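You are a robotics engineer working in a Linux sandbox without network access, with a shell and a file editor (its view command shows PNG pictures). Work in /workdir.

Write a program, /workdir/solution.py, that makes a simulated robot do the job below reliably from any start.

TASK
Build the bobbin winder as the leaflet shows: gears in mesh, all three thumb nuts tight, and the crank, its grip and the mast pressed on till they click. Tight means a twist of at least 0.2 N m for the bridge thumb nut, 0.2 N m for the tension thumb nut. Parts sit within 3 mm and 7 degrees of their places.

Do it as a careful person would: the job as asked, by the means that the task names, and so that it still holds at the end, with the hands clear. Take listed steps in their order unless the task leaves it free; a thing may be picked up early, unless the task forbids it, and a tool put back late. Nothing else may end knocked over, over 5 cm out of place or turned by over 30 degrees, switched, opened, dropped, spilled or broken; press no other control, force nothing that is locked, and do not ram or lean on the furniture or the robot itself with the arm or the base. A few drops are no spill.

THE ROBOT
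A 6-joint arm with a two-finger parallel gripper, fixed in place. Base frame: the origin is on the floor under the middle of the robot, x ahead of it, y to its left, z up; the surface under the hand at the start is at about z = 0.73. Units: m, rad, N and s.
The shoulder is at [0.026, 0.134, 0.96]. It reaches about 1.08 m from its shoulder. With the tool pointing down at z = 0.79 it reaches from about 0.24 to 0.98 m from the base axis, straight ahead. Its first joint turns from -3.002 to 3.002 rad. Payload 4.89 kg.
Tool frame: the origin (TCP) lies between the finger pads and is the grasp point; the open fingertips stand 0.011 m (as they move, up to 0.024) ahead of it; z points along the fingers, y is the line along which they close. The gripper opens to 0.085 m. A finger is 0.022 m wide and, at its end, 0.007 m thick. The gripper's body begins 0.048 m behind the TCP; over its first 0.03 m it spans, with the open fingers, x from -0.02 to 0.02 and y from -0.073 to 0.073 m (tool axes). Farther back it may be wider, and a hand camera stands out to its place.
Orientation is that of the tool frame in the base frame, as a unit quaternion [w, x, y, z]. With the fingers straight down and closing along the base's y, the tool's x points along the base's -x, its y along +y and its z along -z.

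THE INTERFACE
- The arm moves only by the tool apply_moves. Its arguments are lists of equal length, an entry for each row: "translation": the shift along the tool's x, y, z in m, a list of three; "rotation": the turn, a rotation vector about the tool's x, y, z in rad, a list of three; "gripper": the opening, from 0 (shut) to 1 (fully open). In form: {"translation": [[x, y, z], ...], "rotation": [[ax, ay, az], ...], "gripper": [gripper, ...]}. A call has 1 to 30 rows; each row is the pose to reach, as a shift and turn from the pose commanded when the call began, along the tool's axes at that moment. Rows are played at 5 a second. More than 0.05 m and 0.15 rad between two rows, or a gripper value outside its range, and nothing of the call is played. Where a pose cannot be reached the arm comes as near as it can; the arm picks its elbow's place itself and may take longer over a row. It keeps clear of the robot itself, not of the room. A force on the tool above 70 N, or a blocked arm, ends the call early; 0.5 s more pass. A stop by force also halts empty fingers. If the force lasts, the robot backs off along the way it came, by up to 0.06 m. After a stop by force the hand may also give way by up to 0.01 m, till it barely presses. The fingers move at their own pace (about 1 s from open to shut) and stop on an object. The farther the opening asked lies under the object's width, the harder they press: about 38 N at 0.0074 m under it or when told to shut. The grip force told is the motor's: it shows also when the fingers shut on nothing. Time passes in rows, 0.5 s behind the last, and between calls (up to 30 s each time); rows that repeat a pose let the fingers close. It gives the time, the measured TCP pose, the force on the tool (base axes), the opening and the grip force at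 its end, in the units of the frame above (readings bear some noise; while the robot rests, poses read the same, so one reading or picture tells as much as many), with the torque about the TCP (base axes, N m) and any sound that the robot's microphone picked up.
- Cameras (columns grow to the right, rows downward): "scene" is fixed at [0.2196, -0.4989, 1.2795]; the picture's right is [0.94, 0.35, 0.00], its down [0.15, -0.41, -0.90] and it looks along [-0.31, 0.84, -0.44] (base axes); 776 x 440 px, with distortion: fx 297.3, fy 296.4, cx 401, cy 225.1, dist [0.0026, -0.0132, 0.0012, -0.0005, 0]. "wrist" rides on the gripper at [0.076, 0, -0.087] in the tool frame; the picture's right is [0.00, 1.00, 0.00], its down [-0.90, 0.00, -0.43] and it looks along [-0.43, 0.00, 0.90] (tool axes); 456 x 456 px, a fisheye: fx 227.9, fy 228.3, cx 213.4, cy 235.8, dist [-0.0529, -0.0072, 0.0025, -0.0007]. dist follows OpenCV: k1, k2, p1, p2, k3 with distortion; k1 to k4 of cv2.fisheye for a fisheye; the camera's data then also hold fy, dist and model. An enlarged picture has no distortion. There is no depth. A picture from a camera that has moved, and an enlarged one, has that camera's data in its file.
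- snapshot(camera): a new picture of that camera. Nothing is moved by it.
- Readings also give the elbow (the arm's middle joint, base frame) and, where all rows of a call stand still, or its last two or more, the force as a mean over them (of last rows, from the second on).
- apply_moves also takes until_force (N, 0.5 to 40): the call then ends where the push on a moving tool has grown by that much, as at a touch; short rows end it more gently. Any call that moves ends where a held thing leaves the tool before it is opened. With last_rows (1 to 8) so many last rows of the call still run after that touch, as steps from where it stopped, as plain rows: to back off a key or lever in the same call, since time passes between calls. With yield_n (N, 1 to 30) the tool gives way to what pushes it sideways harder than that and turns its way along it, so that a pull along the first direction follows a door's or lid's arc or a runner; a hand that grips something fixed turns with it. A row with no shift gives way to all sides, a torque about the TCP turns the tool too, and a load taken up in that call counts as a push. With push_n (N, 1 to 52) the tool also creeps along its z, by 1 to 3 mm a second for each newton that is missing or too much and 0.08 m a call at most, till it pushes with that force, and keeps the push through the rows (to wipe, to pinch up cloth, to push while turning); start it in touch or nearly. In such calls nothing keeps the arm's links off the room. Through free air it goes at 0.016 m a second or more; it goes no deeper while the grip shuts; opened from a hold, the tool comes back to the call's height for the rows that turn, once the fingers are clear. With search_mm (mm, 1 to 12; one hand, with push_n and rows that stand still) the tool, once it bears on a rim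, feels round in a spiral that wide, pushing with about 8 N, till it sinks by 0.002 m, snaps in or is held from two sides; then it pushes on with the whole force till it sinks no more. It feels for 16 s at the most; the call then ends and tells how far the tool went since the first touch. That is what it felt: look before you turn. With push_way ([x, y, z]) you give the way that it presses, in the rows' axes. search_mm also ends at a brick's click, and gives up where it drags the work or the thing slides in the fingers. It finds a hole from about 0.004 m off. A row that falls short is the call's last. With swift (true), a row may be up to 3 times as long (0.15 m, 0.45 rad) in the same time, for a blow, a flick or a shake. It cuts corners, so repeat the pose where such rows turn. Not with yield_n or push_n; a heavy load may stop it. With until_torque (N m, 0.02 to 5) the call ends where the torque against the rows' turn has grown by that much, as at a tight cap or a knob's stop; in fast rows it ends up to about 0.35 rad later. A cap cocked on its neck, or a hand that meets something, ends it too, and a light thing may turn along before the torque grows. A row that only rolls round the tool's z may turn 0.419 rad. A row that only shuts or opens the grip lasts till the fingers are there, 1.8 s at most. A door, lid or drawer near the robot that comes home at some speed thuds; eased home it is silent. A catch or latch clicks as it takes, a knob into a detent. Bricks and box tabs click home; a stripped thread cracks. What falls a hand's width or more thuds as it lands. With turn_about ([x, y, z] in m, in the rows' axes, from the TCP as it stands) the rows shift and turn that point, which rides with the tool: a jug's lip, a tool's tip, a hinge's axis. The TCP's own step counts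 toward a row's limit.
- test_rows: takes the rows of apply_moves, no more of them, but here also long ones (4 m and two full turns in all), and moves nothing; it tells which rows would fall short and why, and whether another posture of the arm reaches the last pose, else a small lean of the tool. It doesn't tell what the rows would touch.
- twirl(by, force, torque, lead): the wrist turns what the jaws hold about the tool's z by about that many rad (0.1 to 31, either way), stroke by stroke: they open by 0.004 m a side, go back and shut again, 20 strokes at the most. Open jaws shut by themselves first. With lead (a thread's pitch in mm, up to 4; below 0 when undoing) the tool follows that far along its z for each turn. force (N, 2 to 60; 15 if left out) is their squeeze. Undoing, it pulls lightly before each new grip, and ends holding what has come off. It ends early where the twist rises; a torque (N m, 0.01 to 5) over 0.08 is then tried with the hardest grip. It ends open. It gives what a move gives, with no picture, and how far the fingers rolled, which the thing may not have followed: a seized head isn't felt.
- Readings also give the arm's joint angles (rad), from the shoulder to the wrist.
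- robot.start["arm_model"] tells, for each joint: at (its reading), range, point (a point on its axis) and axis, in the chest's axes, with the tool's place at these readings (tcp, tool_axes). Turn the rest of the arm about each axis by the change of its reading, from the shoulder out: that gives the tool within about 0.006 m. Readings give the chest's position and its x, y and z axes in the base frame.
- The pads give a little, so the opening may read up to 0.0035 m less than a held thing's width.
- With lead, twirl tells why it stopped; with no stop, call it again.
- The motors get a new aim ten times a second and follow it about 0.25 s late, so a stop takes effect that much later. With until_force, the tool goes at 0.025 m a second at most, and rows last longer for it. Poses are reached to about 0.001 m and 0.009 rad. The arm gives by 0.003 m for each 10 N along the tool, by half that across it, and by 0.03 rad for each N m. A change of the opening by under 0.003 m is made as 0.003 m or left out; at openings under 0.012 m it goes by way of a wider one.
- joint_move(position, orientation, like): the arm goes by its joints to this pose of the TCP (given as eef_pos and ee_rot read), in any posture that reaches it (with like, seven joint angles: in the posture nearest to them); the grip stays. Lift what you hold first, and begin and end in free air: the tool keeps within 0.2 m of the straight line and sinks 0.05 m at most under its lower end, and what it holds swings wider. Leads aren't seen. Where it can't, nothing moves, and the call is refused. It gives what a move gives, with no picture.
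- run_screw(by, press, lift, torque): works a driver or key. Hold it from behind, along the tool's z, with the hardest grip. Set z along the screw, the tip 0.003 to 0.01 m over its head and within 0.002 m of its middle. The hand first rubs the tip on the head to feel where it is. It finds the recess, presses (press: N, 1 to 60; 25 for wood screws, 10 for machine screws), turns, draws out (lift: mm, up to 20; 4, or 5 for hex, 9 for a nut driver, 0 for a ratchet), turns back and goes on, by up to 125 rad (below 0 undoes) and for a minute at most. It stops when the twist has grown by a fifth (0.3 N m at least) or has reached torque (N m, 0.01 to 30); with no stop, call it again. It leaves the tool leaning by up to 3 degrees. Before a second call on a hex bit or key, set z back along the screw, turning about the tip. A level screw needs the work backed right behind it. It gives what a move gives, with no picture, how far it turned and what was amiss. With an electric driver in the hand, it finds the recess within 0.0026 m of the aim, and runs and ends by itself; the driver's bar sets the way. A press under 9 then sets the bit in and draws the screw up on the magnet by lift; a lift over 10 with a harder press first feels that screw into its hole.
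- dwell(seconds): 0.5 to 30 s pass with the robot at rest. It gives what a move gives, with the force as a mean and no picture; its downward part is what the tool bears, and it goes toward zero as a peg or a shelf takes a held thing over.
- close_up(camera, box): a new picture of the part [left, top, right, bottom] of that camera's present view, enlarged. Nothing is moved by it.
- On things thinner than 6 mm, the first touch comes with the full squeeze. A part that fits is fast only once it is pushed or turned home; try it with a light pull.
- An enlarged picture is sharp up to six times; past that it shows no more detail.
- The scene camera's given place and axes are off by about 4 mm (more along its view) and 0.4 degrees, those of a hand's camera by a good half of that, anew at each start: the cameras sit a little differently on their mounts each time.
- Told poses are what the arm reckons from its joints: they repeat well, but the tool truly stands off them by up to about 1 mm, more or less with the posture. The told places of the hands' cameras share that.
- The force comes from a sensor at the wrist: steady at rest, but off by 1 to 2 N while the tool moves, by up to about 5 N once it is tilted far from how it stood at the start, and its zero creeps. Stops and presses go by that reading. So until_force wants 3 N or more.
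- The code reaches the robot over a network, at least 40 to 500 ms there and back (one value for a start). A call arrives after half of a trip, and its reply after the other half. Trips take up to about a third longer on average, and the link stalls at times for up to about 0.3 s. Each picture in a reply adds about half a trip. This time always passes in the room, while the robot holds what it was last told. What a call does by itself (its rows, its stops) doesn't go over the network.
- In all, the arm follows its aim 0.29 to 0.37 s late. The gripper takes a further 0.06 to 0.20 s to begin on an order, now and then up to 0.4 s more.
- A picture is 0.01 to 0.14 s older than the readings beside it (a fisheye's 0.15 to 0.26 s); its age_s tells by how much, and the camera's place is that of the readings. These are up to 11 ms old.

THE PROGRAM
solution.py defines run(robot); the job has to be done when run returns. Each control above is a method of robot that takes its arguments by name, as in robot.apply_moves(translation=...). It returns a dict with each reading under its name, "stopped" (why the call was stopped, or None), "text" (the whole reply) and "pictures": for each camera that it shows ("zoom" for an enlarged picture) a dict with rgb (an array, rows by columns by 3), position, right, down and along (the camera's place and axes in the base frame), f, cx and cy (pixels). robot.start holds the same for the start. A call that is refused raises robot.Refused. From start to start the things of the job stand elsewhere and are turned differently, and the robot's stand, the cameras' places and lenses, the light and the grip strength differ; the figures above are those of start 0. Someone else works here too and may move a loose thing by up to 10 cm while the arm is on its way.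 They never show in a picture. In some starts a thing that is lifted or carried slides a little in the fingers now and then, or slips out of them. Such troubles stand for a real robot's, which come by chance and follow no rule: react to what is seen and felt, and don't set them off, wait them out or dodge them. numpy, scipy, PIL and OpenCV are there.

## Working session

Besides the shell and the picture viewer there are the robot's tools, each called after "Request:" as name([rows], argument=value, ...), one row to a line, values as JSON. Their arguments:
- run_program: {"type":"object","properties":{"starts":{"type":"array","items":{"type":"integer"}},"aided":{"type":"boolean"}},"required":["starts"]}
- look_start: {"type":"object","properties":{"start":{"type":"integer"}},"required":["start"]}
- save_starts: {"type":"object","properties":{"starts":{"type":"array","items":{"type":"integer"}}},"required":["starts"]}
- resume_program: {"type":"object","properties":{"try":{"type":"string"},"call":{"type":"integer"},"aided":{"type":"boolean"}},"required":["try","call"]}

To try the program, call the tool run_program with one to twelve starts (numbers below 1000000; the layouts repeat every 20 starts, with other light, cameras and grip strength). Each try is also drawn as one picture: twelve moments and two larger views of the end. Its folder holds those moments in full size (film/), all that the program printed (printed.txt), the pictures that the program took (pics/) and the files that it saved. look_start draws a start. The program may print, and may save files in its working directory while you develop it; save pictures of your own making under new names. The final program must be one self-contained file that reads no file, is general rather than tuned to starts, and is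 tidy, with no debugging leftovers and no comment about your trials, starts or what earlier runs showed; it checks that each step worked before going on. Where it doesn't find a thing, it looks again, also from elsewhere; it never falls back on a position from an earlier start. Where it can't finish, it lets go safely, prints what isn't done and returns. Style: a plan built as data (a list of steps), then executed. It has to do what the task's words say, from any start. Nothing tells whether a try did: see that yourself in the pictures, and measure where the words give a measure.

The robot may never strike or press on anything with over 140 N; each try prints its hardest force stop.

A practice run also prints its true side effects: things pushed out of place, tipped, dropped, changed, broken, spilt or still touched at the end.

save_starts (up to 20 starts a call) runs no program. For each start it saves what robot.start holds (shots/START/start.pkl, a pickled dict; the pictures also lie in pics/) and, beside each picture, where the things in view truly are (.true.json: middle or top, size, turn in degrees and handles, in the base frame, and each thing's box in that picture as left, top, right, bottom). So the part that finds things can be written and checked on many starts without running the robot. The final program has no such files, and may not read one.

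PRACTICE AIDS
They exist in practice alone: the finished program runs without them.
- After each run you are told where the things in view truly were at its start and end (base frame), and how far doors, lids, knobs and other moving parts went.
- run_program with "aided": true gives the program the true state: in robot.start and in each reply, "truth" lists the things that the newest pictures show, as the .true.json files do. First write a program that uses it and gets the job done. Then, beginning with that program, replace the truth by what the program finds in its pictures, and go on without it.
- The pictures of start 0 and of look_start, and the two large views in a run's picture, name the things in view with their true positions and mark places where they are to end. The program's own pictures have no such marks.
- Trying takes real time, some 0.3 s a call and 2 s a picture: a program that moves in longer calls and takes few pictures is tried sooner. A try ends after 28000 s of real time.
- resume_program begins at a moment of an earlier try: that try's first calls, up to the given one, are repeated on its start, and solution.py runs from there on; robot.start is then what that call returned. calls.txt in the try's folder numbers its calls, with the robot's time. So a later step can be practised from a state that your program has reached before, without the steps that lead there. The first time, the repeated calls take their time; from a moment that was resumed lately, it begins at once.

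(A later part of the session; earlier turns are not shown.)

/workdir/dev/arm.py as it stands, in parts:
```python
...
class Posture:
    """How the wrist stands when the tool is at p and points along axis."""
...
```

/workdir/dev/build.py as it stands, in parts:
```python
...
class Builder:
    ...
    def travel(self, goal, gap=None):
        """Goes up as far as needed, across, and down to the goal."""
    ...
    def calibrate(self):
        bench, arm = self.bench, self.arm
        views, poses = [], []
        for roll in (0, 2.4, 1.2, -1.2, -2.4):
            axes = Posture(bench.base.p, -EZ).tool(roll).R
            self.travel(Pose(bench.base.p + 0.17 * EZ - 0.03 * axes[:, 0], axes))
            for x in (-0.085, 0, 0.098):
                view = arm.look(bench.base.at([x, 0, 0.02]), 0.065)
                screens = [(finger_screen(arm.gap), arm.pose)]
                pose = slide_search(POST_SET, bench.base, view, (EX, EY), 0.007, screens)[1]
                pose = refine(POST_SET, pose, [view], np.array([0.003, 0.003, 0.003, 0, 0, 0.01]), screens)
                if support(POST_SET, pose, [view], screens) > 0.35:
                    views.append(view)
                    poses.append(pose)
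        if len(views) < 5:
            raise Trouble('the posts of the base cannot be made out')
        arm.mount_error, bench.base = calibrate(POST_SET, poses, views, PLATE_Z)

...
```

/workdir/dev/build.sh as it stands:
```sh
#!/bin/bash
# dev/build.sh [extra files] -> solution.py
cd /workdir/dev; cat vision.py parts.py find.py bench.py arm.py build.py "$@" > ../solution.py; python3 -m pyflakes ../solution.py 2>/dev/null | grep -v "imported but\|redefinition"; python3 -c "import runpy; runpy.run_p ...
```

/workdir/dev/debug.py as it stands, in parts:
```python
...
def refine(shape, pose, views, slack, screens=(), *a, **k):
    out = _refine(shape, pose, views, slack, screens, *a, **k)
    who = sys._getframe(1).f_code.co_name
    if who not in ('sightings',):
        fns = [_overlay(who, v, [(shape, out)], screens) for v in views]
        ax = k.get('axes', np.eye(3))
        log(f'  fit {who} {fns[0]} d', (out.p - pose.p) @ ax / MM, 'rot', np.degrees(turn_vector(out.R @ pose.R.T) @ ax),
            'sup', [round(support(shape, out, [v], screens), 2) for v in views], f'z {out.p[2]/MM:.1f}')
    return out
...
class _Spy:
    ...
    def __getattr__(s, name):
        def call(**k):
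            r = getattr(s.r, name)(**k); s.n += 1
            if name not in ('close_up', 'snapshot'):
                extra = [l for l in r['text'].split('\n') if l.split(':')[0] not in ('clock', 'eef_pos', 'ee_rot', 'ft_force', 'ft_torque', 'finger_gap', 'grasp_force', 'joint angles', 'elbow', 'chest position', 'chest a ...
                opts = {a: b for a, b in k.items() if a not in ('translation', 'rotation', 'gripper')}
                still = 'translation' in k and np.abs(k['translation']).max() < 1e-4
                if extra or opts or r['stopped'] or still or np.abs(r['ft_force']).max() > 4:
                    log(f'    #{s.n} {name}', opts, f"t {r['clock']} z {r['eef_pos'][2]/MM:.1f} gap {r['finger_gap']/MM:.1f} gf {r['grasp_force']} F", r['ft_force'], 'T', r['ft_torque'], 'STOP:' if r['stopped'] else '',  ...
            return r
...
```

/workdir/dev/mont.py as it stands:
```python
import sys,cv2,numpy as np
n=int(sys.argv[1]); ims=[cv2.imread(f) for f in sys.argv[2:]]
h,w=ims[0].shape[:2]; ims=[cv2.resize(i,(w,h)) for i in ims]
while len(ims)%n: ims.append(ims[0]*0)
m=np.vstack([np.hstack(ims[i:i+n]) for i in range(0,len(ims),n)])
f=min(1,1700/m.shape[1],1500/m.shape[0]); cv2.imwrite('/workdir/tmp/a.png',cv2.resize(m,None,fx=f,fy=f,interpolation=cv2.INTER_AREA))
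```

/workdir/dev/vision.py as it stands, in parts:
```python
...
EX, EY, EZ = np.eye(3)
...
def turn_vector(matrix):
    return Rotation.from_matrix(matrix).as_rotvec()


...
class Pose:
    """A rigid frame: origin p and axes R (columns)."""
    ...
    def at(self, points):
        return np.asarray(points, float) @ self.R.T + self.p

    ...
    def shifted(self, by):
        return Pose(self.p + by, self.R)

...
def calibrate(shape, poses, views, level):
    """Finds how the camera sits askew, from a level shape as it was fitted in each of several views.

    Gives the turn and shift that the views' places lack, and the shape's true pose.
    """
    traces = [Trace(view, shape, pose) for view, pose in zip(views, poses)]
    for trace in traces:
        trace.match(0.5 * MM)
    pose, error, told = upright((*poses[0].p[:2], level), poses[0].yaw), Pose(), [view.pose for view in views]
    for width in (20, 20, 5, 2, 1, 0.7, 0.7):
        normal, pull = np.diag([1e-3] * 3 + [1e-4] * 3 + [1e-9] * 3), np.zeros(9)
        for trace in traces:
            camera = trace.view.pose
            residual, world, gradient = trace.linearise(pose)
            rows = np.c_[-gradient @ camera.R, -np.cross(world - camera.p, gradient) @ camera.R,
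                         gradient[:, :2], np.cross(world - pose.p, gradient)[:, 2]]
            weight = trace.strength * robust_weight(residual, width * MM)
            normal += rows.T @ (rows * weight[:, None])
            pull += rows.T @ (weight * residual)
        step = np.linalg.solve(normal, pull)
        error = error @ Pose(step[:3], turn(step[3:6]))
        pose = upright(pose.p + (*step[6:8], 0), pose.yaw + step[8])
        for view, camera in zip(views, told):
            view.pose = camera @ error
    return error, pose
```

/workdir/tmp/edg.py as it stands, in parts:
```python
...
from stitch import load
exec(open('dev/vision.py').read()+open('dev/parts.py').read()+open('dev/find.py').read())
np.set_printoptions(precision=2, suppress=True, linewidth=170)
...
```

Request:
run_program(starts=[0])

```text
start 0: the program ran to its end; ended at 198 s after 108 calls; force stops 0; side effects: bw tray b is still touched; picture: runs/012_start0/film.png
truly, at the start (base frame, m): winder base middle [0.403, 0.361, 0.765], turned 82.0 degrees; large gear middle [0.733, 0.154, 0.762], turned -16.0 degrees; middle gear middle [0.571, 0.105, 0.748], turned -119.0 degrees; spindle gear middle [0.664, 0.103, 0.755], turned -45.0 degrees; bridge spacer middle [0.531, 0.23, 0.737], turned -24.0 degrees; bridge spacer middle [0.444, 0.146, 0.737], turned -52.0 degrees; gear bridge middle [0.564, 0.186, 0.748], turned 45.0 degrees; bare steel bobbin middle [0.203, 0.564, 0.743], turned -44.0 degrees; tension disc middle [0.153, 0.52, 0.747], turned -46.0 degrees; tension disc middle [0.203, 0.468, 0.747], turned -46.0 degrees; tension felt middle [0.102, 0.571, 0.747], turned -46.0 degrees; tension spring middle [0.082, 0.479, 0.744], turned 119.0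 degrees; cone holder middle [0.159, 0.61, 0.753], turned -46.0 degrees; small thread cone middle [0.339, 0.746, 0.769], turned 59.0 degrees; bridge thumb nut middle [0.649, 0.017, 0.744], turned 13.0 degrees; bridge thumb nut middle [0.243, 0.514, 0.744], turned -94.0 degrees
truly, at the end (base frame, m): winder base middle [0.403, 0.361, 0.765], turned 82.0 degrees; large gear middle [0.413, 0.432, 0.772], turned 78.0 degrees; middle gear middle [0.406, 0.387, 0.775], turned -106.0 degrees; spindle gear middle [0.362, 0.316, 0.755], turned 178.0 degrees; bridge spacer middle [0.531, 0.23, 0.737], turned -24.0 degrees; bridge spacer middle [0.444, 0.146, 0.737], turned -52.0 degrees; gear bridge middle [0.564, 0.186, 0.748], turned 45.0 degrees; tension disc middle [0.203, 0.468, 0.747], turned -46.0 degrees; cone holder middle [0.159, 0.61, 0.753], turned -46.0 degrees; small thread cone middle [0.339, 0.746, 0.769], turned 59.0 degrees; bridge thumb nut middle [0.649, 0.017, 0.744], turned 13.0 degrees; bridge thumb nut middle [0.243, 0.514, 0.744], turned -94.0 degrees; winder crank middle [0.535, 0.057, 0.75], turned -45.0 degrees; crank grip middle [0.604, -0.018, 0.747], turned 130.0 degrees; tension thumb nut middle [0.241, 0.604, 0.744], turned -66.0 degrees; thread mast middle [0.292, 0.6, 0.798], turned -46.0 degrees
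ne 1487, in g
    r = f(self, *a, **k)
  File "solution.py", line 1408, in mount
    grasp = self.fetch(step)
  File "solution.py", line 1374, in fetch
    self.pick(part, grasp)
    ~~~~~~~~~^^^^^^^^^^^^^
  File "solution.py", line 1307, in pick
    raise Trouble(f'the fingers met something on their way to the {kind.name}')
<run_path>.Trouble: the fingers met something on their way to the spacer
```

```bash
cd /workdir/runs/012_start0 && head -150 log.txt | cut -c1-260; ls | head -80 | tr '\n' ' '
```

```text
    #1 apply_moves {} t 4.0 z 1249.8 gap 85.1 gf 0.0 F [0.6, -0.1, 0.3] T [0.02, 0.06, 0.0]   joints allow a turn about the tool's z of: [3.142, -2.793]
    #3 apply_moves {} t 8.4 z 1018.6 gap 85.1 gf 0.0 F [0.2, -0.2, 0.6] T [0.04, 0.03, 0.02]   joints allow a turn about the tool's z of: [3.142, -2.793]
  fit find_base o001 d [ 1.14 -1.09 -0.  ] rot [ 0.   -0.    0.07] sup [0.21] z 746.0
  fit find_base o002 d [ 0.01 -0.29 -0.  ] rot [-0.    0.   -0.18] sup [0.51] z 746.0
rough base [402.38 358.02 746.  ] yaw 81.9 tilt 0.0
    #5 apply_moves {} t 12.1 z 916.1 gap 85.1 gf 0.1 F [0.0, -0.3, 0.7] T [0.05, 0.0, 0.01]   joints allow a turn about the tool's z of: [2.967, -2.967]
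  fit calibrate o003 d [-0.3   0.29  2.58] rot [-0.    0.    0.19] sup [0.79] z 748.6
  fit calibrate o004 d [-0.19 -0.1   1.66] rot [-0.    0.    0.24] sup [0.85] z 747.7
  fit calibrate o005 d [ 0.16 -0.42  1.28] rot [-0.    0.    0.21] sup [0.68] z 747.3
    #9 apply_moves {} t 18.2 z 916.4 gap 85.1 gf 0.1 F [0.4, -0.2, 0.0] T [0.03, 0.04, 0.01]   joints allow a turn about the tool's z of: [5.411, -0.698]
  fit calibrate o006 d [0.32 0.62 1.82] rot [ 0.   -0.    0.01] sup [0.94] z 747.8
  fit calibrate o007 d [0.24 0.08 1.85] rot [ 0.   -0.    0.06] sup [0.83] z 747.9
  fit calibrate o008 d [ 0.7  -0.93  2.03] rot [ 0.   -0.    0.25] sup [0.85] z 748.0
    #13 apply_moves {} t 22.7 z 915.5 gap 85.1 gf 0.2 F [0.0, -0.3, 0.0] T [0.03, -0.03, 0.01]   joints allow a turn about the tool's z of: [4.189, -1.92]
  fit calibrate o009 d [-0.08  0.3   2.18] rot [-0.   -0.    0.16] sup [0.9] z 748.2
  fit calibrate o010 d [-0.   -0.21  1.79] rot [-0.   -0.    0.08] sup [0.87] z 747.8
  fit calibrate o011 d [-0.07 -1.06  1.88] rot [-0.  -0.   0.1] sup [0.62] z 747.9
    #17 apply_moves {} t 29.0 z 916.3 gap 85.1 gf 0.1 F [0.0, 0.1, 0.2] T [-0.02, 0.0, 0.01]   joints allow a turn about the tool's z of: [1.92, -4.189]
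  fit calibrate o012 d [-0.31  1.26  2.71] rot [-0.    0.    0.22] sup [0.81] z 748.7
  fit calibrate o013 d [-0.25  0.09  2.23] rot [0.   0.   0.21] sup [0.83] z 748.2
  fit calibrate o014 d [-0.6  -0.65  2.25] rot [0.   0.   0.05] sup [0.73] z 748.3
    #21 apply_moves {} t 33.5 z 916.1 gap 85.1 gf 0.1 F [0.3, 0.3, -0.1] T [-0.05, 0.04, 0.02]   joints allow a turn about the tool's z of: [0.698, -5.411]
  fit calibrate o015 d [-0.06  1.04  2.01] rot [ 0.   -0.    0.12] sup [0.83] z 748.0
  fit calibrate o016 d [0.16 0.44 1.94] rot [0.   0.   0.16] sup [0.83] z 747.9
  fit calibrate o017 d [ 0.05 -0.68  2.04] rot [0.   0.   0.03] sup [0.84] z 748.0
mount [ 2.3  -0.42  2.32] [ -3.74 -18.96  48.71] base [402.89 361.29 746.  ] yaw 79.0 tilt 0.0
    #25 apply_moves {} t 41.2 z 1068.9 gap 85.1 gf 0.1 F [0.0, -0.2, 0.2] T [0.03, -0.01, 0.0]   joints allow a turn about the tool's z of: [3.665, -2.269]
    #26 apply_moves {} t 42.2 z 1069.0 gap 85.1 gf 0.0 F [-0.2, 0.1, 0.2] T [-0.02, -0.04, 0.01]   joints allow a turn about the tool's z of: [3.665, -2.269]
    #36 apply_moves {} t 49.9 z 1065.9 gap 85.1 gf 0.0 F [0.1, -1.0, 0.5] T [0.14, 0.0, 0.01]   joints allow a turn about the tool's z of: [2.793, -3.316]
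stock bridge 0.89; large gear 0.75; thread mast 0.66; middle gear 0.88; cone holder 0.75; crank 0.71; bobbin 0.96; spindle gear 0.77; tension disc 0.80; tension disc 0.73; crank grip 0.67^111; black thumb nut 0.68; spacer 0.71; felt 0.65; spacer 0.69; brass th
== spindle gear t=49.9 real 59
  grasp [659.53 101.59 736.66] yaw 12.1 tilt 0.3 sc 0.77 cost 0.16 gap 24 pitch 0 roll -2.30 [ 0.    0.   35.46]
    #46 apply_moves {} t 74.0 z 980.6 gap 85.1 gf 0.0 F [0.4, -0.1, 0.5] T [0.02, 0.05, 0.01]   joints allow a turn about the tool's z of: [0.873, -5.236]
    #47 apply_moves {} t 76.1 z 817.7 gap 85.1 gf 0.2 F [0.2, 0.0, 0.7] T [0.0, 0.03, 0.02]   joints allow a turn about the tool's z of: [0.873, -5.236]
  grasp [664.63 100.01 736.66] yaw 12.1 tilt 0.1 sc 0.77 cost 0.13 gap 24 pitch 0 roll -1.25 [ 0.    0.   35.46]
    #49 apply_moves {} t 80.8 z 815.8 gap 23.6 gf 0.1 F [-0.2, -0.7, 0.6] T [0.09, -0.04, 0.01]   joints allow a turn about the tool's z of: [1.745, -4.189]
  fit inspect o020 d [ 0.06 -0.01 -1.89] rot [-0.01  0.01  0.01] sup [0.91, 0.09] z 737.0
    #51 apply_moves {} t 82.6 z 803.9 gap 23.6 gf 0.0 F [0.1, -0.4, 0.5] T [0.05, 0.01, 0.03]   joints allow a turn about the tool's z of: [1.745, -4.189]
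    #52 apply_moves {'until_force': 6} t 85.0 z 772.6 gap 23.6 gf 0.1 F [0.0, -0.2, 0.7] T [0.03, 0.01, 0.01]   joints allow a turn about the tool's z of: [1.745, -4.189]
    #53 apply_moves {} t 86.6 z 772.7 gap 13.7 gf 27.3 F [0.0, 0.1, 0.7] T [0.0, -0.01, 0.03]   joints allow a turn about the tool's z of: [1.745, -4.189]
  fit fit_held o022 d [-0.86 -0.41 -0.  ] rot [-0.13  0.05  0.82] sup [0.14] z 737.0
    #55 apply_moves {} t 88.2 z 797.0 gap 13.7 gf 27.5 F [-0.1, -0.6, -0.3] T [0.08, -0.03, 0.0]   joints allow a turn about the tool's z of: [1.745, -4.189]
  placement [0.18 1.05]
    #56 apply_moves {} t 94.0 z 816.1 gap 13.7 gf 27.6 F [0.3, -0.3, 0.0] T [0.05, 0.02, 0.01]   joints allow a turn about the tool's z of: [3.316, -2.618]
  fit sight_host o023 d [ 0.    0.09 -0.  ] rot [-0.    0.    0.01] sup [0.79] z 746.0
    #58 apply_moves {} t 96.3 z 814.6 gap 13.7 gf 27.4 F [0.2, 0.3, 0.1] T [-0.04, 0.02, 0.02]   joints allow a turn about the tool's z of: [3.316, -2.618]
  fit fit_held o024 d [ 1.45  0.14 -0.69] rot [-0.98  1.37  1.21] sup [0.16] z 779.6
    #60 apply_moves {} t 98.0 z 802.8 gap 13.7 gf 27.1 F [0.4, -0.4, 0.5] T [0.06, 0.05, 0.02]   joints allow a turn about the tool's z of: [3.316, -2.618]
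    #61 apply_moves {'until_force': 5} t 99.8 z 798.4 gap 13.7 gf 27.0 F [0.4, -0.1, 1.2] T [0.02, 0.04, 0.01] STOP: stopped in row 6: the force on the tool changed by as much as was asked; the commanded pose now lies on the row's line, as far along as the too
  left 16.22 side [-0.04  0.16]
    #62 apply_moves {} t 101.2 z 798.4 gap 23.6 gf 0.1 F [0.0, -0.1, 0.9] T [0.01, 0.01, 0.02]   joints allow a turn about the tool's z of: [3.316, -2.618]
    #63 apply_moves {} t 103.0 z 842.2 gap 23.6 gf 0.0 F [-0.1, -0.6, 0.4] T [0.09, -0.03, 0.0]   joints allow a turn about the tool's z of: [3.316, -2.618]
  fit mount o025 d [-0.    0.    0.32] rot [-0.02 -0.01  0.13] sup [0.04] z 746.8
== large gear t=103.0 real 98
  grasp [730.66 149.7  736.65] yaw 1.6 tilt 0.3 sc 0.75 cost 0.08 gap 31 pitch 0 roll -0.55 [ 0.    0.   36.76]
    #65 apply_moves {} t 107.8 z 847.8 gap 85.1 gf 0.0 F [0.1, 0.1, 0.1] T [-0.02, 0.0, 0.02]   joints allow a turn about the tool's z of: [2.443, -3.491]
  grasp [733.64 154.94 737.06] yaw 1.6 tilt 1.4 sc 0.75 cost 0.09 gap 31 pitch 0 roll -0.30 [ 0.    0.   36.76]
    #67 apply_moves {} t 110.9 z 828.7 gap 31.1 gf 0.0 F [0.4, -0.5, 0.7] T [0.08, 0.04, 0.03]   joints allow a turn about the tool's z of: [2.618, -3.316]
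  fit inspect o026 d [0.23 0.05 0.62] rot [ 0.02 -1.28  0.06] sup [0.25, 0.1] z 746.6
    #69 apply_moves {} t 112.7 z 826.8 gap 31.1 gf 0.0 F [0.1, -0.3, 0.7] T [0.06, 0.0, 0.01]   joints allow a turn about the tool's z of: [2.618, -3.316]
    #70 apply_moves {'until_force': 6} t 115.7 z 783.4 gap 31.1 gf 0.0 F [0.2, -0.8, 0.7] T [0.13, 0.01, 0.02]   joints allow a turn about the tool's z of: [2.618, -3.316]
    #71 apply_moves {} t 117.9 z 783.4 gap 18.7 gf 29.7 F [0.0, -0.3, 0.7] T [0.06, -0.02, 0.01]   joints allow a turn about the tool's z of: [2.618, -3.316]
  fit fit_held o028 d [ 0.38 -0.17  0.  ] rot [-0.19  0.05  0.16] sup [0.11] z 746.6
    #73 apply_moves {} t 119.5 z 808.2 gap 18.7 gf 30.1 F [0.0, -0.1, -0.3] T [0.01, -0.02, 0.0]   joints allow a turn about the tool's z of: [2.618, -3.316]
  placement [0.1 0. ]
    #74 apply_moves {} t 124.0 z 827.4 gap 19.3 gf 30.1 F [1.8, -2.0, 12.1] T [0.08, 0.15, 0.04]   joints allow a turn about the tool's z of: [3.316, -2.618]
  fit sight_host o029 d [-0.36 -0.2  -0.  ] rot [0. 0. 0.] sup [0.12] z 746.0
    #76 apply_moves {} t 126.8 z 819.8 gap 19.3 gf 29.9 F [0.5, -0.3, 0.4] T [0.06, 0.06, 0.03]   joints allow a turn about the tool's z of: [3.491, -2.443]
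  fit fit_held o030 d [-0.07  0.53  0.57] rot [-0.8   1.61 -0.49] sup [0.13] z 782.4
    #78 apply_moves {} t 128.4 z 817.4 gap 19.3 gf 29.2 F [-1.5, -1.1, 12.6] T [0.06, 0.11, 0.03]   joints allow a turn about the tool's z of: [3.491, -2.618]
    #79 apply_moves {'until_force': 5} t 129.7 z 817.4 gap 19.3 gf 30.1 F [0.4, -0.2, 1.5] T [0.05, 0.01, 0.02] STOP: stopped in row 3: the force on the tool changed by as much as was asked; the commanded pose now lies on the row's line, as far along as the to
  left 34.05 side [-0.53  0.02]
    #80 apply_moves {} t 131.3 z 817.4 gap 30.4 gf 0.2 F [-0.2, -0.3, 0.9] T [0.05, -0.05, 0.02]   joints allow a turn about the tool's z of: [3.491, -2.618]
    #81 apply_moves {} t 133.0 z 872.3 gap 30.4 gf 0.0 F [-0.2, -0.5, 0.0] T [0.07, -0.04, 0.0]   joints allow a turn about the tool's z of: [3.491, -2.618]
  fit mount o031 d [ 0.03 -0.02 -0.05] rot [0.07 0.05 0.61] sup [0.08] z 746.5
== middle gear t=133.0 real 127
  grasp [566.12 108.99 735.89] yaw 8.3 tilt 0.5 sc 0.88 cost 0.18 gap 25 pitch 0 roll -2.57 [ 0.    0.   36.45]
    #83 apply_moves {} t 140.2 z 871.5 gap 85.1 gf 0.0 F [-0.3, 0.2, 0.6] T [-0.03, -0.04, 0.01]   joints allow a turn about the tool's z of: [0.524, -5.411]
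    #84 apply_moves {} t 142.0 z 811.1 gap 85.1 gf 0.0 F [0.3, -0.4, 1.0] T [0.06, 0.03, 0.02]   joints allow a turn about the tool's z of: [0.524, -5.411]
  grasp [570.95 102.52 736.93] yaw 8.2 tilt 0.1 sc 0.88 cost 0.10 gap 25 pitch 0 roll 1.11 [ 0.    0.   36.45]
    #86 apply_moves {} t 149.4 z 811.0 gap 24.5 gf 0.0 F [-0.3, -0.3, 0.4] T [0.04, -0.04, 0.02]   joints allow a turn about the tool's z of: [4.014, -1.92]
    #87 apply_moves {} t 150.8 z 801.6 gap 24.5 gf 0.0 F [0.1, -0.5, 1.0] T [0.08, -0.01, 0.01]   joints allow a turn about the tool's z of: [4.014, -1.92]
  fit inspect o032 d [0.03 0.02 0.04] rot [-0.03  0.15  0.01] sup [0.79, 0.59] z 739.2
    #89 apply_moves {} t 152.5 z 790.2 gap 24.5 gf 0.0 F [0.1, -0.2, 0.8] T [0.04, 0.0, 0.02]   joints allow a turn about the tool's z of: [4.014, -1.92]
    #90 apply_moves {'until_force': 6} t 154.1 z 775.9 gap 24.5 gf 0.1 F [0.2, 0.1, 1.1] T [-0.01, 0.0, 0.02]   joints allow a turn about the tool's z of: [4.014, -1.92]
    #91 apply_moves {} t 155.8 z 775.9 gap 14.4 gf 24.4 F [0.3, -0.4, 1.0] T [0.07, 0.04, 0.02]   joints allow a turn about the tool's z of: [4.014, -1.92]
  fit fit_held o034 d [-0.   -0.66  0.  ] rot [-0.12  0.02 -3.2 ] sup [0.26] z 739.2
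    #93 apply_moves {} t 157.5 z 801.5 gap 14.4 gf 24.0 F [0.1, -0.4, 0.0] T [0.05, 0.01, 0.0]   joints allow a turn about the tool's z of: [4.014, -1.92]
  placement [0.41 5.24]
    #94 apply_moves {} t 161.9 z 830.9 gap 14.4 gf 25.0 F [-4.6, -10.2, 34.3] T [0.11, 0.31, 0.1]   joints allow a turn about the tool's z of: [3.665, -2.269]
  fit sight_host o035 d [-0.06 -0.05  0.  ] rot [-0.  0.  0.] sup [0.78] z 746.0
    #96 apply_moves {} t 165.1 z 805.2 gap 14.4 gf 24.7 F [0.2, -0.3, 0.9] T [0.05, 0.01, 0.01]   joints allow a turn about the tool's z of: [3.84, -2.269]
  fit fit_held o036 d [-1.55 -0.3   1.95] rot [-1.72 -1.57  1.82] sup [0.4] z 766.6
    #98 apply_moves {} t 166.7 z 807.1 gap 14.4 gf 24.9 F [0.4, 0.1, 0.6] T [0.0, 0.04, 0.02]   joints allow a turn about the tool's z of: [3.84, -2.269]
    #99 apply_moves {'until_force': 5} t 168.2 z 804.0 gap 14.4 gf 24.4 F [0.2, -0.1, 0.9] T [0.02, 0.01, 0.01] STOP: stopped in row 4: the force on the tool changed by as much as was asked; the commanded pose now lies on the row's line, as far along as the to
  left 20.82 side [-0.24 -0.21]
    #100 apply_moves {} t 169.7 z 804.0 gap 24.8 gf 0.1 F [0.3, 0.1, 1.0] T [-0.01, 0.03, 0.02]   joints allow a turn about the tool's z of: [3.84, -2.269]
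    #101 apply_moves {} t 171.3 z 831.5 gap 24.8 gf 0.0 F [0.2, -0.6, 0.3] T [0.09, 0.03, 0.0]   joints allow a turn about the tool's z of: [3.84, -2.269]
  fit mount o037 d [-0.03  0.   -1.13] rot [ 0.01 -0.07  0.96] sup [0.06] z 745.4
== left spacer t=171.3 real 161
  grasp [441.8  156.27 729.82] yaw -11.4 tilt 0.7 sc 0.71 cost 1.36 gap 26 pitch 0 roll -0.85 [-5.   -0.   27.92]
    #103 apply_moves {} t 178.8 z 790.2 gap 85.1 gf 0.1 F [0.3, -0.1, 1.0] T [0.02, 0.04, 0.01]   joints allow a turn about the tool's z of: [2.269, -3.665]
  grasp [444.49 147.09 730.59] yaw 0.0 tilt 0.1 sc 0.71 cost 2.73 gap 26 pitch 0 roll 0.75 [ 0.    0.   30.92]
    #105 apply_moves {} t 193.9 z 789.7 gap 25.9 gf 0.0 F [0.3, -0.7, 0.9] T [0.1, 0.04, 0.01]   joints allow a turn about the tool's z of: [3.665, -2.269]
  fit inspect o038 d [ 0.36 -0.29  0.17] rot [0.05 0.03 0.  ] sup [0.31, 0.29] z 726.0
    #107 apply_moves {} t 195.8 z 773.0 gap 25.9 gf 0.0 F [0.0, -0.4, 0.8] T [0.06, 0.0, 0.02]   joints allow a turn about the tool's z of: [3.665, -2.269]
    #108 apply_moves {'until_force': 6} t 197.4 z 765.6 gap 25.9 gf 0.0 F [-0.4, -0.3, 2.6] T [0.06, 0.01, 0.0] STOP: stopped in row 4: the force on the tool changed by as much as was asked; the commanded pose now lies on the row's line, as far along as the to
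Traceback (most recent call last):
  File "solution.py", line 1520, in run
    _run(_Spy(robot))
    ~~~~^^^^^^^^^^^^^
  File "solution.py", line 1456, in run
    Builder(robot).execute(PLAN)
    ~~~~~~~~~~~~~~~~~~~~~~^^^^^^
  File "solution.py", line 1451, in execute
    self.mount(step)
    ~~~~~~~~~~^^^^^^
  File "solution.py", line 1487, in g
    r = f(self, *a, **k)
  File "solution.py", line 1408, in mount
    grasp = self.fetch(step)
  File "solution.py", line 1374, in fetch
    self.pick(part, grasp)
    ~~~~~~~~~^^^^^^^^^^^^^
  File "solution.py", line 1307, in pick
    raise Trouble(f'the fingers met something on their way to the {kind.name}')
<run_path>.Trouble: the fingers met something on their way to the spacer

end real 190
calls.txt film film.png log.txt o001_survey_find_base.jpg o002_survey_find_base.jpg o003_survey_calibrate.jpg o004_survey_calibrate.jpg o005_survey_calibrate.jpg o006_survey_calibrate.jpg o007_survey_calibrate.jpg o008_survey_calibrate.jpg o009_survey_calibrate.jpg o010_survey_calibrate.jpg o011_survey_calibrate.jpg o012_survey_calibrate.jpg o013_survey_calibrate.jpg o014_survey_calibrate.jpg o015_survey_calibrate.jpg o016_survey_calibrate.jpg o017_survey_calibrate.jpg o018_survey_stock.jpg o019_survey_stock.jpg o020_spindle_gear_inspect.jpg o021_spindle_gear_inspect.jpg o022_spindle_gear_fit_held.jpg o023_spindle_gear_sight_host.jpg o024_spindle_gear_fit_held.jpg o025_spindle_gear_mount.jpg o026_large_gear_inspect.jpg o027_large_gear_inspect.jpg o028_large_gear_fit_held.jpg o029_large_gear_sight_host.jpg o030_large_gear_fit_held.jpg o031_large_gear_mount.jpg o032_middle_gear_inspect.jpg o033_middle_gear_inspect.jpg o034_middle_gear_fit_held.jpg o035_middle_gear_sight_host.jpg o036_middle_gear_fit_held.jpg o037_middle_gear_mount.jpg o038_left_spacer_inspect.jpg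 o039_left_spacer_inspect.jpg pics printed.txt solution.py 
```

```bash
cd /workdir && python3 - <<'EOF'
s=open('dev/vision.py').read()
s=s.replace('''        normal, pull = np.diag([1e-3] * 3 + [1e-4] * 3 + [1e-9] * 3), np.zeros(9)
''','''        normal = np.diag([0.05] * 3 + [0.02] * 3 + [0.0] * 3)
        pull = -normal @ np.r_[error.p, turn_vector(error.R), 0, 0, 0]
''')
open('dev/vision.py','w').write(s)
s=open('dev/build.py').read()
s=s.replace('''        for roll in (0, 2.4, 1.2, -1.2, -2.4):
            axes = Posture(bench.base.p, -EZ).tool(roll).R
            self.travel(Pose(bench.base.p + 0.17 * EZ - 0.03 * axes[:, 0], axes))
            for x in (-0.085, 0, 0.098):
''','''        for roll, over, spots in ((0, -1, (-0.085, 0)), (1.3, 1, (0, 0.098)), (2.6, -1, (-0.085, 0)),
                                  (0, 1, (0, 0.098)), (-1.3, -1, (-0.085, 0)), (-2.6, 1, (0, 0.098))):
            tool = Posture(bench.base.at([0.06 * over, 0, 0.16]), -EZ).tool(roll)
            self.travel(tool.shifted(-0.03 * tool.R[:, 0]))
            for x in spots:
''')
open('dev/build.py','w').write(s)
s=open('dev/debug.py').read()
s=s.replace("'chest axes', 'mean force') and l.strip()]","'chest axes', 'mean force') and l.strip() and 'joints allow' not in l and not l.startswith('stopped in row')]")
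s=s.replace("""'STOP:' if r['stopped'] else '', r['stopped'] or '', '|'.join(extra))""","""'STOP:' if r['stopped'] else '', (r['stopped'] or '').replace('the force on the tool changed by as much as was asked', 'touch').split('; the commanded')[0], '|'.join(extra))""")
s=s.replace("f'    #{s.n} {name}', opts,","f'    #{s.n}', name.replace('apply_moves', ''), ' '.join(f'{a}={b}' for a, b in opts.items()),")
s=s.replace("""r['ft_force'], 'T', r['ft_torque'],""","""np.array(r['ft_force']), 'Tz', r['ft_torque'][2],""")
s=s.replace("    if who not in ('sightings',):","    if who not in ('sightings', 'calibrate', 'find_base'):")
open('dev/debug.py','w').write(s)
EOF
dev/build.sh debug.py; grep -h -m2 "stopped in row" runs/012_start0/log.txt | cut -c100-700
```

```text
0.04, 0.01] STOP: stopped in row 6: the force on the tool changed by as much as was asked; the commanded pose now lies on the row's line, as far along as the tool got joints allow a turn about the tool's z of: [3.316, -2.618]|stopped in row 6: the force on the tool changed by as much as was asked; the commanded pose now lies on the row's line, as far along as the tool got
 0.01, 0.02] STOP: stopped in row 3: the force on the tool changed by as much as was asked; the commanded pose now lies on the row's line, as far along as the tool got joints allow a turn about the tool's z of: [3.491, -2.618]|stopped in row 3: the force on the tool changed by as much as was asked; the commanded pose now lies on the row's line, as far along as the tool got
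```

Request:
run_program(starts=[0])

```text
start 0: the program ran to its end; ended at 246 s after 136 calls; force stops 0; side effects: none; picture: runs/013_start0/film.png
truly, at the start (base frame, m): winder base middle [0.403, 0.361, 0.765], turned 82.0 degrees; large gear middle [0.733, 0.154, 0.762], turned -16.0 degrees; middle gear middle [0.571, 0.105, 0.748], turned -119.0 degrees; spindle gear middle [0.664, 0.103, 0.755], turned -45.0 degrees; bridge spacer middle [0.531, 0.23, 0.737], turned -24.0 degrees; bridge spacer middle [0.444, 0.146, 0.737], turned -52.0 degrees; gear bridge middle [0.564, 0.186, 0.748], turned 45.0 degrees; bare steel bobbin middle [0.203, 0.564, 0.743], turned -44.0 degrees; tension disc middle [0.153, 0.52, 0.747], turned -46.0 degrees; tension disc middle [0.203, 0.468, 0.747], turned -46.0 degrees; tension felt middle [0.102, 0.571, 0.747], turned -46.0 degrees; tension spring middle [0.082, 0.479, 0.744], turned 119.0 degrees; cone holder middle [0.159, 0.61, 0.753], turned -46.0 degrees; small thread cone middle [0.339, 0.746, 0.769], turned 59.0 degrees; bridge thumb nut middle [0.649, 0.017, 0.744], turned 13.0 degrees; bridge thumb nut middle [0.243, 0.514, 0.744], turned -94.0 degrees
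truly, at the end (base frame, m): winder base middle [0.403, 0.361, 0.765], turned 82.0 degrees; large gear middle [0.413, 0.432, 0.772], turned -28.0 degrees; middle gear middle [0.405, 0.379, 0.758], turned 121.0 degrees; spindle gear middle [0.401, 0.349, 0.765], turned -38.0 degrees; bridge spacer middle [0.396, 0.315, 0.753], turned 94.0 degrees; bridge spacer middle [0.421, 0.487, 0.753], turned 48.0 degrees; gear bridge middle [0.564, 0.186, 0.748], turned 45.0 degrees; tension disc middle [0.203, 0.468, 0.747], turned -46.0 degrees; cone holder middle [0.159, 0.61, 0.753], turned -46.0 degrees; small thread cone middle [0.339, 0.746, 0.769], turned 59.0 degrees; bridge thumb nut middle [0.649, 0.017, 0.744], turned 13.0 degrees; bridge thumb nut middle [0.243, 0.514, 0.744], turned -94.0 degrees; winder crank middle [0.535, 0.057, 0.75], turned -45.0 degrees; crank grip middle [0.604, -0.018, 0.747], turned 130.0 degrees; tension thumb nut middle [0.241, 0.604, 0.744], turned -66.0 degrees; thread mast middle [0.292, 0.6, 0.798], turned -46.0 degrees
LAN)
    ~~~~~~~~~~~~~~~~~~~~~~^^^^^^
  File "solution.py", line 1453, in execute
    self.mount(step)
    ~~~~~~~~~~^^^^^^
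  File "solution.py", line 1489, in g
    r = f(self, *a, **k)
  File "solution.py", line 1410, in mount
    grasp = self.fetch(step)
  File "solution.py", line 1375, in fetch
    raise Trouble(f'the {step.kind.name} is not there')
<run_path>.Trouble: the bridge is not there
```

```bash
cd /workdir/runs/013_start0 && grep -v "^    [A-Za-z~]\|^  File" log.txt | cut -c1-200; cd /workdir; python3 dev/mont.py 7 runs/013_start0/o0{0[3-9],[1-3]?}*.jpg
```

```text
rough base [402.68 358.09 746.  ] yaw 82.0 tilt 0.0
mount [ 0.63 -0.5   2.54] [-3.52  0.04  4.69] base [402.66 361.33 746.  ] yaw 81.8 tilt 0.0
    #24   t 44.5 z 1070.1 gap 85.1 gf 0.0 F [-0.2 -0.2  0.1] Tz 0.01   
stock bridge 0.89; cone holder 0.90; thread mast 0.68; large gear 0.75; middle gear 0.89; crank 0.72; bobbin 0.98; spindle gear 0.76; tension disc 0.81; tension disc 0.73; black thumb nut 0.67; spacer
== spindle gear t=52.1 real 56
  grasp [663.41 101.23 736.65] yaw 14.9 tilt 0.3 sc 0.76 cost 0.13 gap 24 pitch 0 roll 1.36 [ 0.    0.   35.46]
  grasp [663.37 101.73 736.99] yaw 14.9 tilt 0.1 sc 0.76 cost 0.12 gap 24 pitch 0 roll 1.10 [ 0.    0.   35.46]
  fit inspect o003 d [ 0.07 -0.04 -0.24] rot [-0.04 -0.02  0.03] sup [0.88, 0.8] z 736.9
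    #49  until_force=6 t 82.8 z 772.6 gap 23.6 gf 0.1 F [-0.1  0.   0.3] Tz 0.01   
    #50   t 84.4 z 772.7 gap 13.7 gf 28.0 F [0.2 0.2 0.8] Tz 0.01   
  fit fit_held o005 d [-0.12 -0.35  0.  ] rot [-0.04  0.03  0.13] sup [0.72] z 736.9
  placement [0.2  5.24]
  fit sight_host o006 d [ 0.11  0.07 -0.  ] rot [-0.   -0.   -0.02] sup [0.75] z 746.0
  fit fit_held o007 d [-0.21  0.23  1.24] rot [-0.04  1.   -0.06] sup [0.75] z 777.9
    #58  until_force=5 t 97.9 z 782.4 gap 13.7 gf 27.7 F [ 0.5 -0.2  0.6] Tz 0.01 STOP: stopped in row 15: touch 
  left 0.09 side [-0.04  0.51]
    #59   t 99.5 z 782.4 gap 23.6 gf 0.0 F [ 0.6 -0.3  0.6] Tz 0.02   
  fit mount o008 d [-0.15  0.08  0.32] rot [-0.15 -0.17 -0.28] sup [0.71] z 746.8
== large gear t=101.3 real 92
  grasp [732.08 152.7  736.82] yaw 4.4 tilt 0.3 sc 0.75 cost 0.14 gap 31 pitch 0 roll 2.59 [ 0.    0.   36.76]
  grasp [731.95 153.03 736.88] yaw 4.4 tilt 0.3 sc 0.75 cost 0.08 gap 31 pitch 0 roll 0.50 [ 0.    0.   36.76]
  fit inspect o009 d [ 0.01 -0.04 -0.32] rot [-0.33  0.15 -0.  ] sup [0.75, 0.71] z 737.1
    #67  until_force=6 t 116.6 z 773.1 gap 31.1 gf 0.1 F [ 0.1 -0.3  0.7] Tz 0.02   
    #68   t 118.8 z 773.1 gap 19.6 gf 29.3 F [ 0.1 -0.1  0.6] Tz 0.02   
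  fit fit_held o011 d [-0.01 -0.28  0.02] rot [-0.31 -0.02 -0.34] sup [0.63] z 737.0
  placement [0.11 4.71]
  fit sight_host o012 d [-0.   -0.06  0.  ] rot [-0. -0. -0.] sup [0.75] z 746.0
  fit fit_held o013 d [-0.26 -0.76  0.15] rot [ 0.2   1.11 -0.  ] sup [0.56] z 787.9
    #76  until_force=5 t 134.0 z 783.5 gap 19.6 gf 28.8 F [ 0.1 -0.4  1.1] Tz 0.01 STOP: stopped in row 22: touch 
  left 0.94 side [-0.21  0.13]
    #77   t 135.5 z 783.5 gap 30.8 gf 0.1 F [-0.2 -0.4  1.3] Tz 0.02   
  fit mount o014 d [ 0.24 -0.24  0.45] rot [-0.06  0.09  0.46] sup [0.72] z 746.9
== middle gear t=137.3 real 122
  grasp [569.86 104.12 735.8 ] yaw 11.0 tilt 0.5 sc 0.89 cost 0.17 gap 25 pitch 0 roll -2.30 [ 0.    0.   36.45]
  grasp [570.07 104.45 736.74] yaw 11.0 tilt 0.1 sc 0.89 cost 0.16 gap 25 pitch 0 roll -2.56 [ 0.    0.   36.45]
  fit inspect o015 d [0.   0.01 0.17] rot [ 0.05 -0.06 -0.01] sup [0.94, 0.72] z 737.1
    #85  until_force=6 t 149.9 z 773.9 gap 24.8 gf 0.1 F [ 0.2 -0.4  1. ] Tz 0.02   
    #86   t 151.7 z 773.8 gap 14.4 gf 23.1 F [ 0.2 -0.3  1.1] Tz 0.02   
  fit fit_held o017 d [-0.2   0.33  0.  ] rot [ 0.    0.1  -0.34] sup [0.7] z 737.1
  placement [0.59 2.79]
    #90   t 163.3 z 830.7 gap 14.4 gf 22.8 F [-4.9 -8.9 31.4] Tz -0.01   
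  fit sight_host o018 d [ 0.04 -0.01 -0.  ] rot [-0. -0. -0.] sup [0.76] z 746.0
  fit fit_held o019 d [-0.81 -0.44 -1.29] rot [ 0.91 -7.16 -3.61] sup [0.77] z 771.2
    #95  until_force=5 t 171.4 z 794.3 gap 14.4 gf 37.7 F [ 0.6 -0.4  1.7] Tz 0.0 STOP: stopped in row 12: touch 
  left 11.06 side [-0.41 -0.23]
    #96   t 172.8 z 794.3 gap 25.6 gf 0.0 F [ 0.5 -0.5  1.1] Tz 0.01   
  fit mount o020 d [0.04 0.03 0.26] rot [-0.12 -0.   -1.11] sup [0.8] z 746.8
== left spacer t=174.3 real 157
  grasp [531.07 228.53 729.8 ] yaw 12.3 tilt 0.1 sc 0.72 cost 1.44 gap 26 pitch 0 roll -0.99 [-5.   -0.   27.92]
  grasp [530.76 228.91 727.74] yaw -3.9 tilt 0.0 sc 0.72 cost 1.68 gap 26 pitch 0 roll -0.99 [-5.   -0.   27.92]
  fit inspect o021 d [-0.04 -0.26 -0.33] rot [-0.28 -0.22  0.01] sup [0.55, 0.65] z 729.7
    #104  until_force=6 t 190.1 z 757.2 gap 25.9 gf 0.1 F [ 0.2 -1.   0.9] Tz 0.01   
    #105   t 191.7 z 757.3 gap 14.8 gf 27.9 F [ 0.4 -0.7  1.3] Tz 0.01   
  fit fit_held o023 d [-0.36 -0.81 -0.  ] rot [-0.31  0.1  -0.04] sup [0.56] z 729.7
  placement [0.53 0.52]
  fit sight_host o024 d [0.05 0.19 0.  ] rot [-0.  0.  0.] sup [0.39] z 746.0
  fit fit_held o025 d [0.33 0.94 1.35] rot [ 0.26  1.11 -0.01] sup [0.56] z 797.8
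    #113  until_force=5 t 206.0 z 797.1 gap 14.8 gf 28.0 F [0.8 0.2 0.2] Tz 0.01 STOP: stopped in row 14: touch 
  left 23.44 side [0.72 0.37]
    #114   t 207.4 z 797.1 gap 25.9 gf 0.1 F [ 0.3 -0.3  0.7] Tz 0.0   
  fit mount o026 d [-0.01 -0.01 -1.35] rot [ 0.05 -0.04 -0.01] sup [0.55] z 744.7
== right spacer t=209.0 real 194
  grasp [443.48 145.44 729.81] yaw -11.0 tilt 0.8 sc 0.71 cost 1.19 gap 26 pitch 0 roll -0.81 [ 0.    0.   27.92]
  grasp [443.74 145.46 730.02] yaw 0.0 tilt 0.1 sc 0.71 cost 1.13 gap 26 pitch 0 roll -0.81 [ 0.    0.   27.92]
  fit inspect o027 d [-0.1  -0.12  0.53] rot [-0.29 -0.08 -0.08] sup [0.61, 0.57] z 728.6
    #122  until_force=6 t 223.1 z 756.0 gap 25.9 gf 0.0 F [ 0.4 -0.4  0.7] Tz 0.01   
    #123   t 224.7 z 756.1 gap 16.0 gf 26.0 F [ 0.5 -0.5  1. ] Tz 0.02   
  fit fit_held o029 d [-0.96 -0.39  0.  ] rot [-0.03  0.3  -0.02] sup [0.55] z 728.6
  placement [0.62 0.79]
  fit sight_host o030 d [-0.38  0.12  0.  ] rot [ 0. -0.  0.] sup [0.29] z 746.0
  fit fit_held o031 d [0.37 0.29 1.11] rot [ 0.48 -0.47 -0.  ] sup [0.69] z 797.9
    #131  until_force=5 t 238.9 z 808.2 gap 15.7 gf 37.8 F [ 0.1 -0.2  1. ] Tz 0.0 STOP: stopped in row 7: touch 
  left 34.71 side [-0.12  0.88]
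    #132   t 240.3 z 808.2 gap 26.5 gf 0.0 F [-0.2 -0.9  1.2] Tz 0.0   
  fit mount o032 d [-0.01 -0.02 -2.92] rot [ 0.06 -0.02  0.01] sup [0.42] z 743.1
== bridge t=241.9 real 224
  placement [0.73 0.  ]
  placement [0.77 0.  ]
  placement [0.94 0.  ]
  placement [0.98 0.  ]
  placement [0.53 0.  ]
  placement [0.57 0.  ]
  placement [0.65 0.  ]
  placement [0.82 0.  ]
  placement [0.86 0.  ]
  placement [0.69 0.  ]
  placement [0.68 0.  ]
  placement [0.39 0.  ]
  grasp [563.25 184.76 743.91] yaw 44.9 tilt 3.0 sc 0.89 cost 1.42 gap 44 pitch 0 roll 0.66 [ 0.    0.   21.81]
Traceback (most recent call last):
<run_path>.Trouble: the bridge is not there

end real 227
```

View /workdir/tmp/a.png

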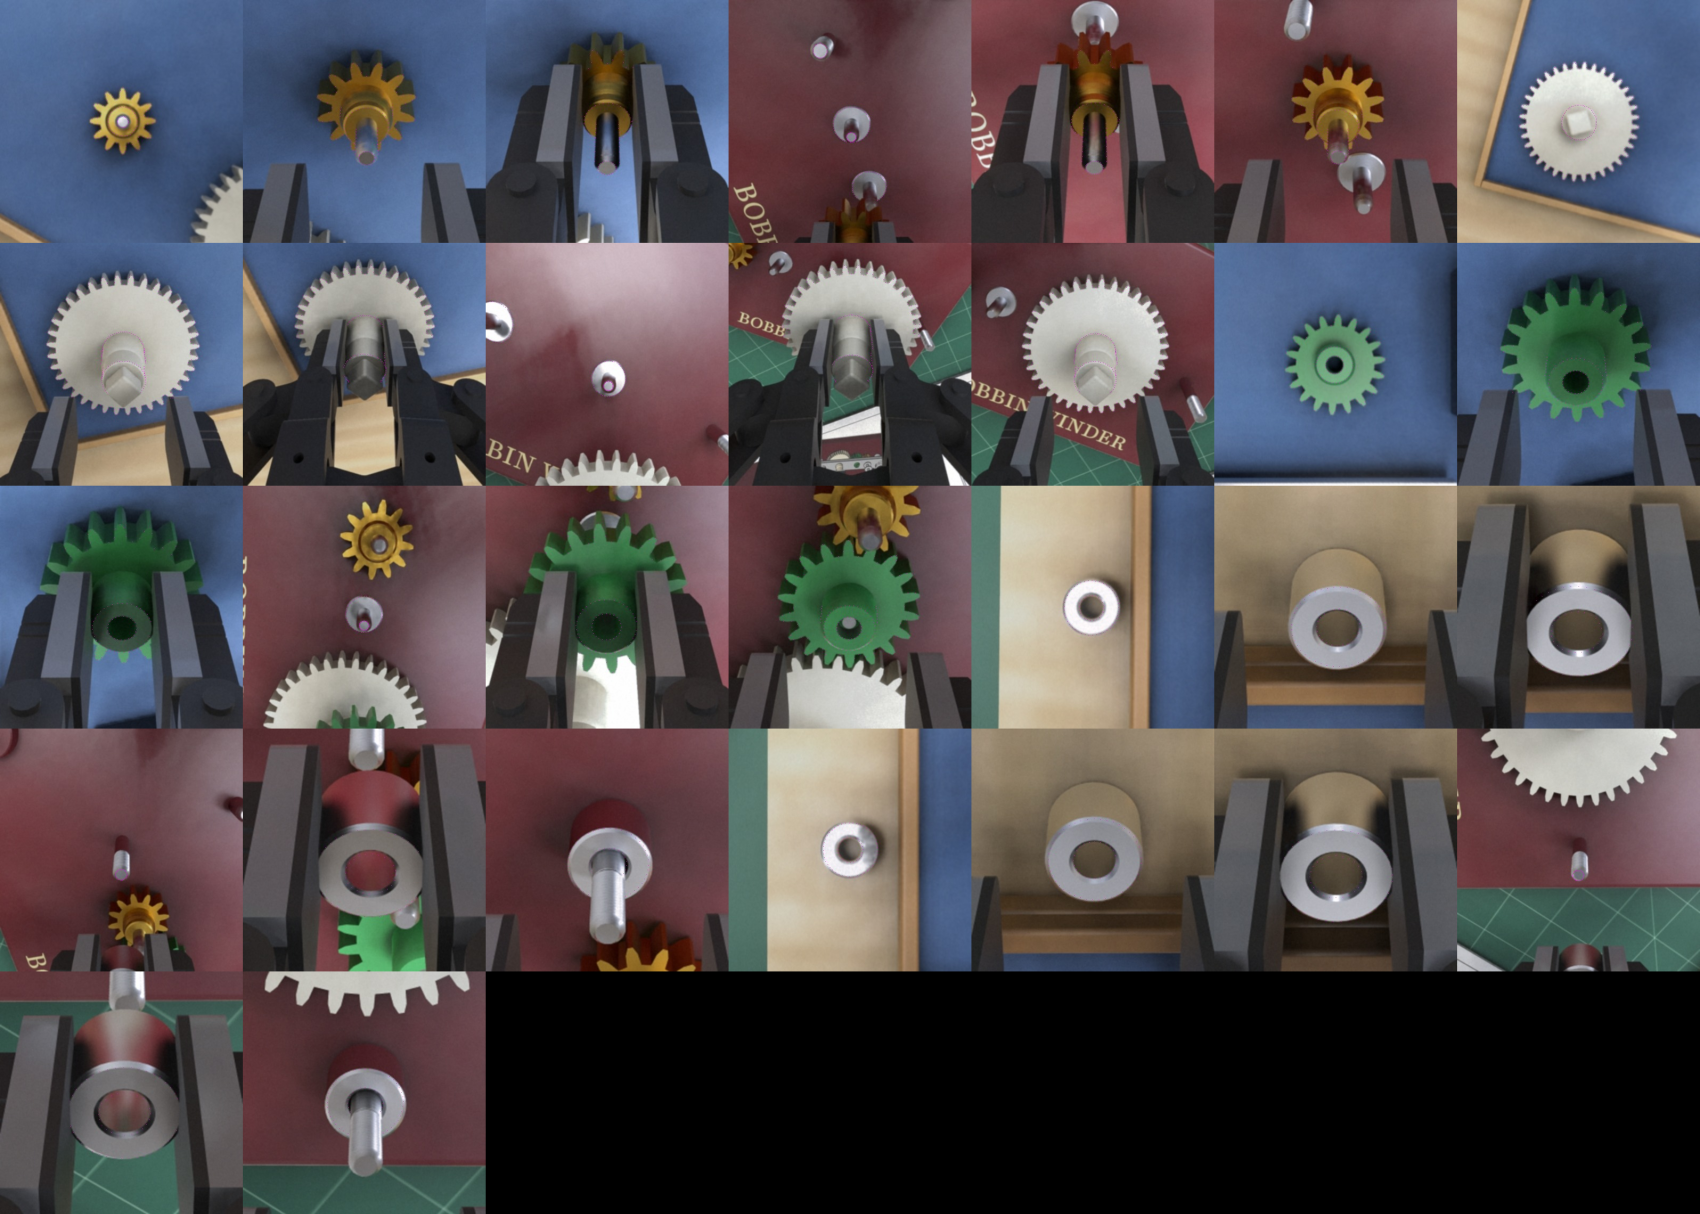

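```bash
cd /workdir; python3 - <<'EOF'
import cv2,glob,numpy as np
fs=[glob.glob(f'runs/013_start0/o{n:03d}*')[0] for n in (11,13,23,25,29,31)]
ims=[]
for f in fs:
    im=cv2.imread(f); im=im[100:400,80:380] if 'spacer' in f else im[20:420,28:428]
    ims.append(cv2.resize(im,(560,560),interpolation=cv2.INTER_CUBIC))
cv2.imwrite('tmp/a.png',np.vstack([np.hstack(ims[0::2]),np.hstack(ims[1::2])]))
EOF
```

```text
(no output)
```

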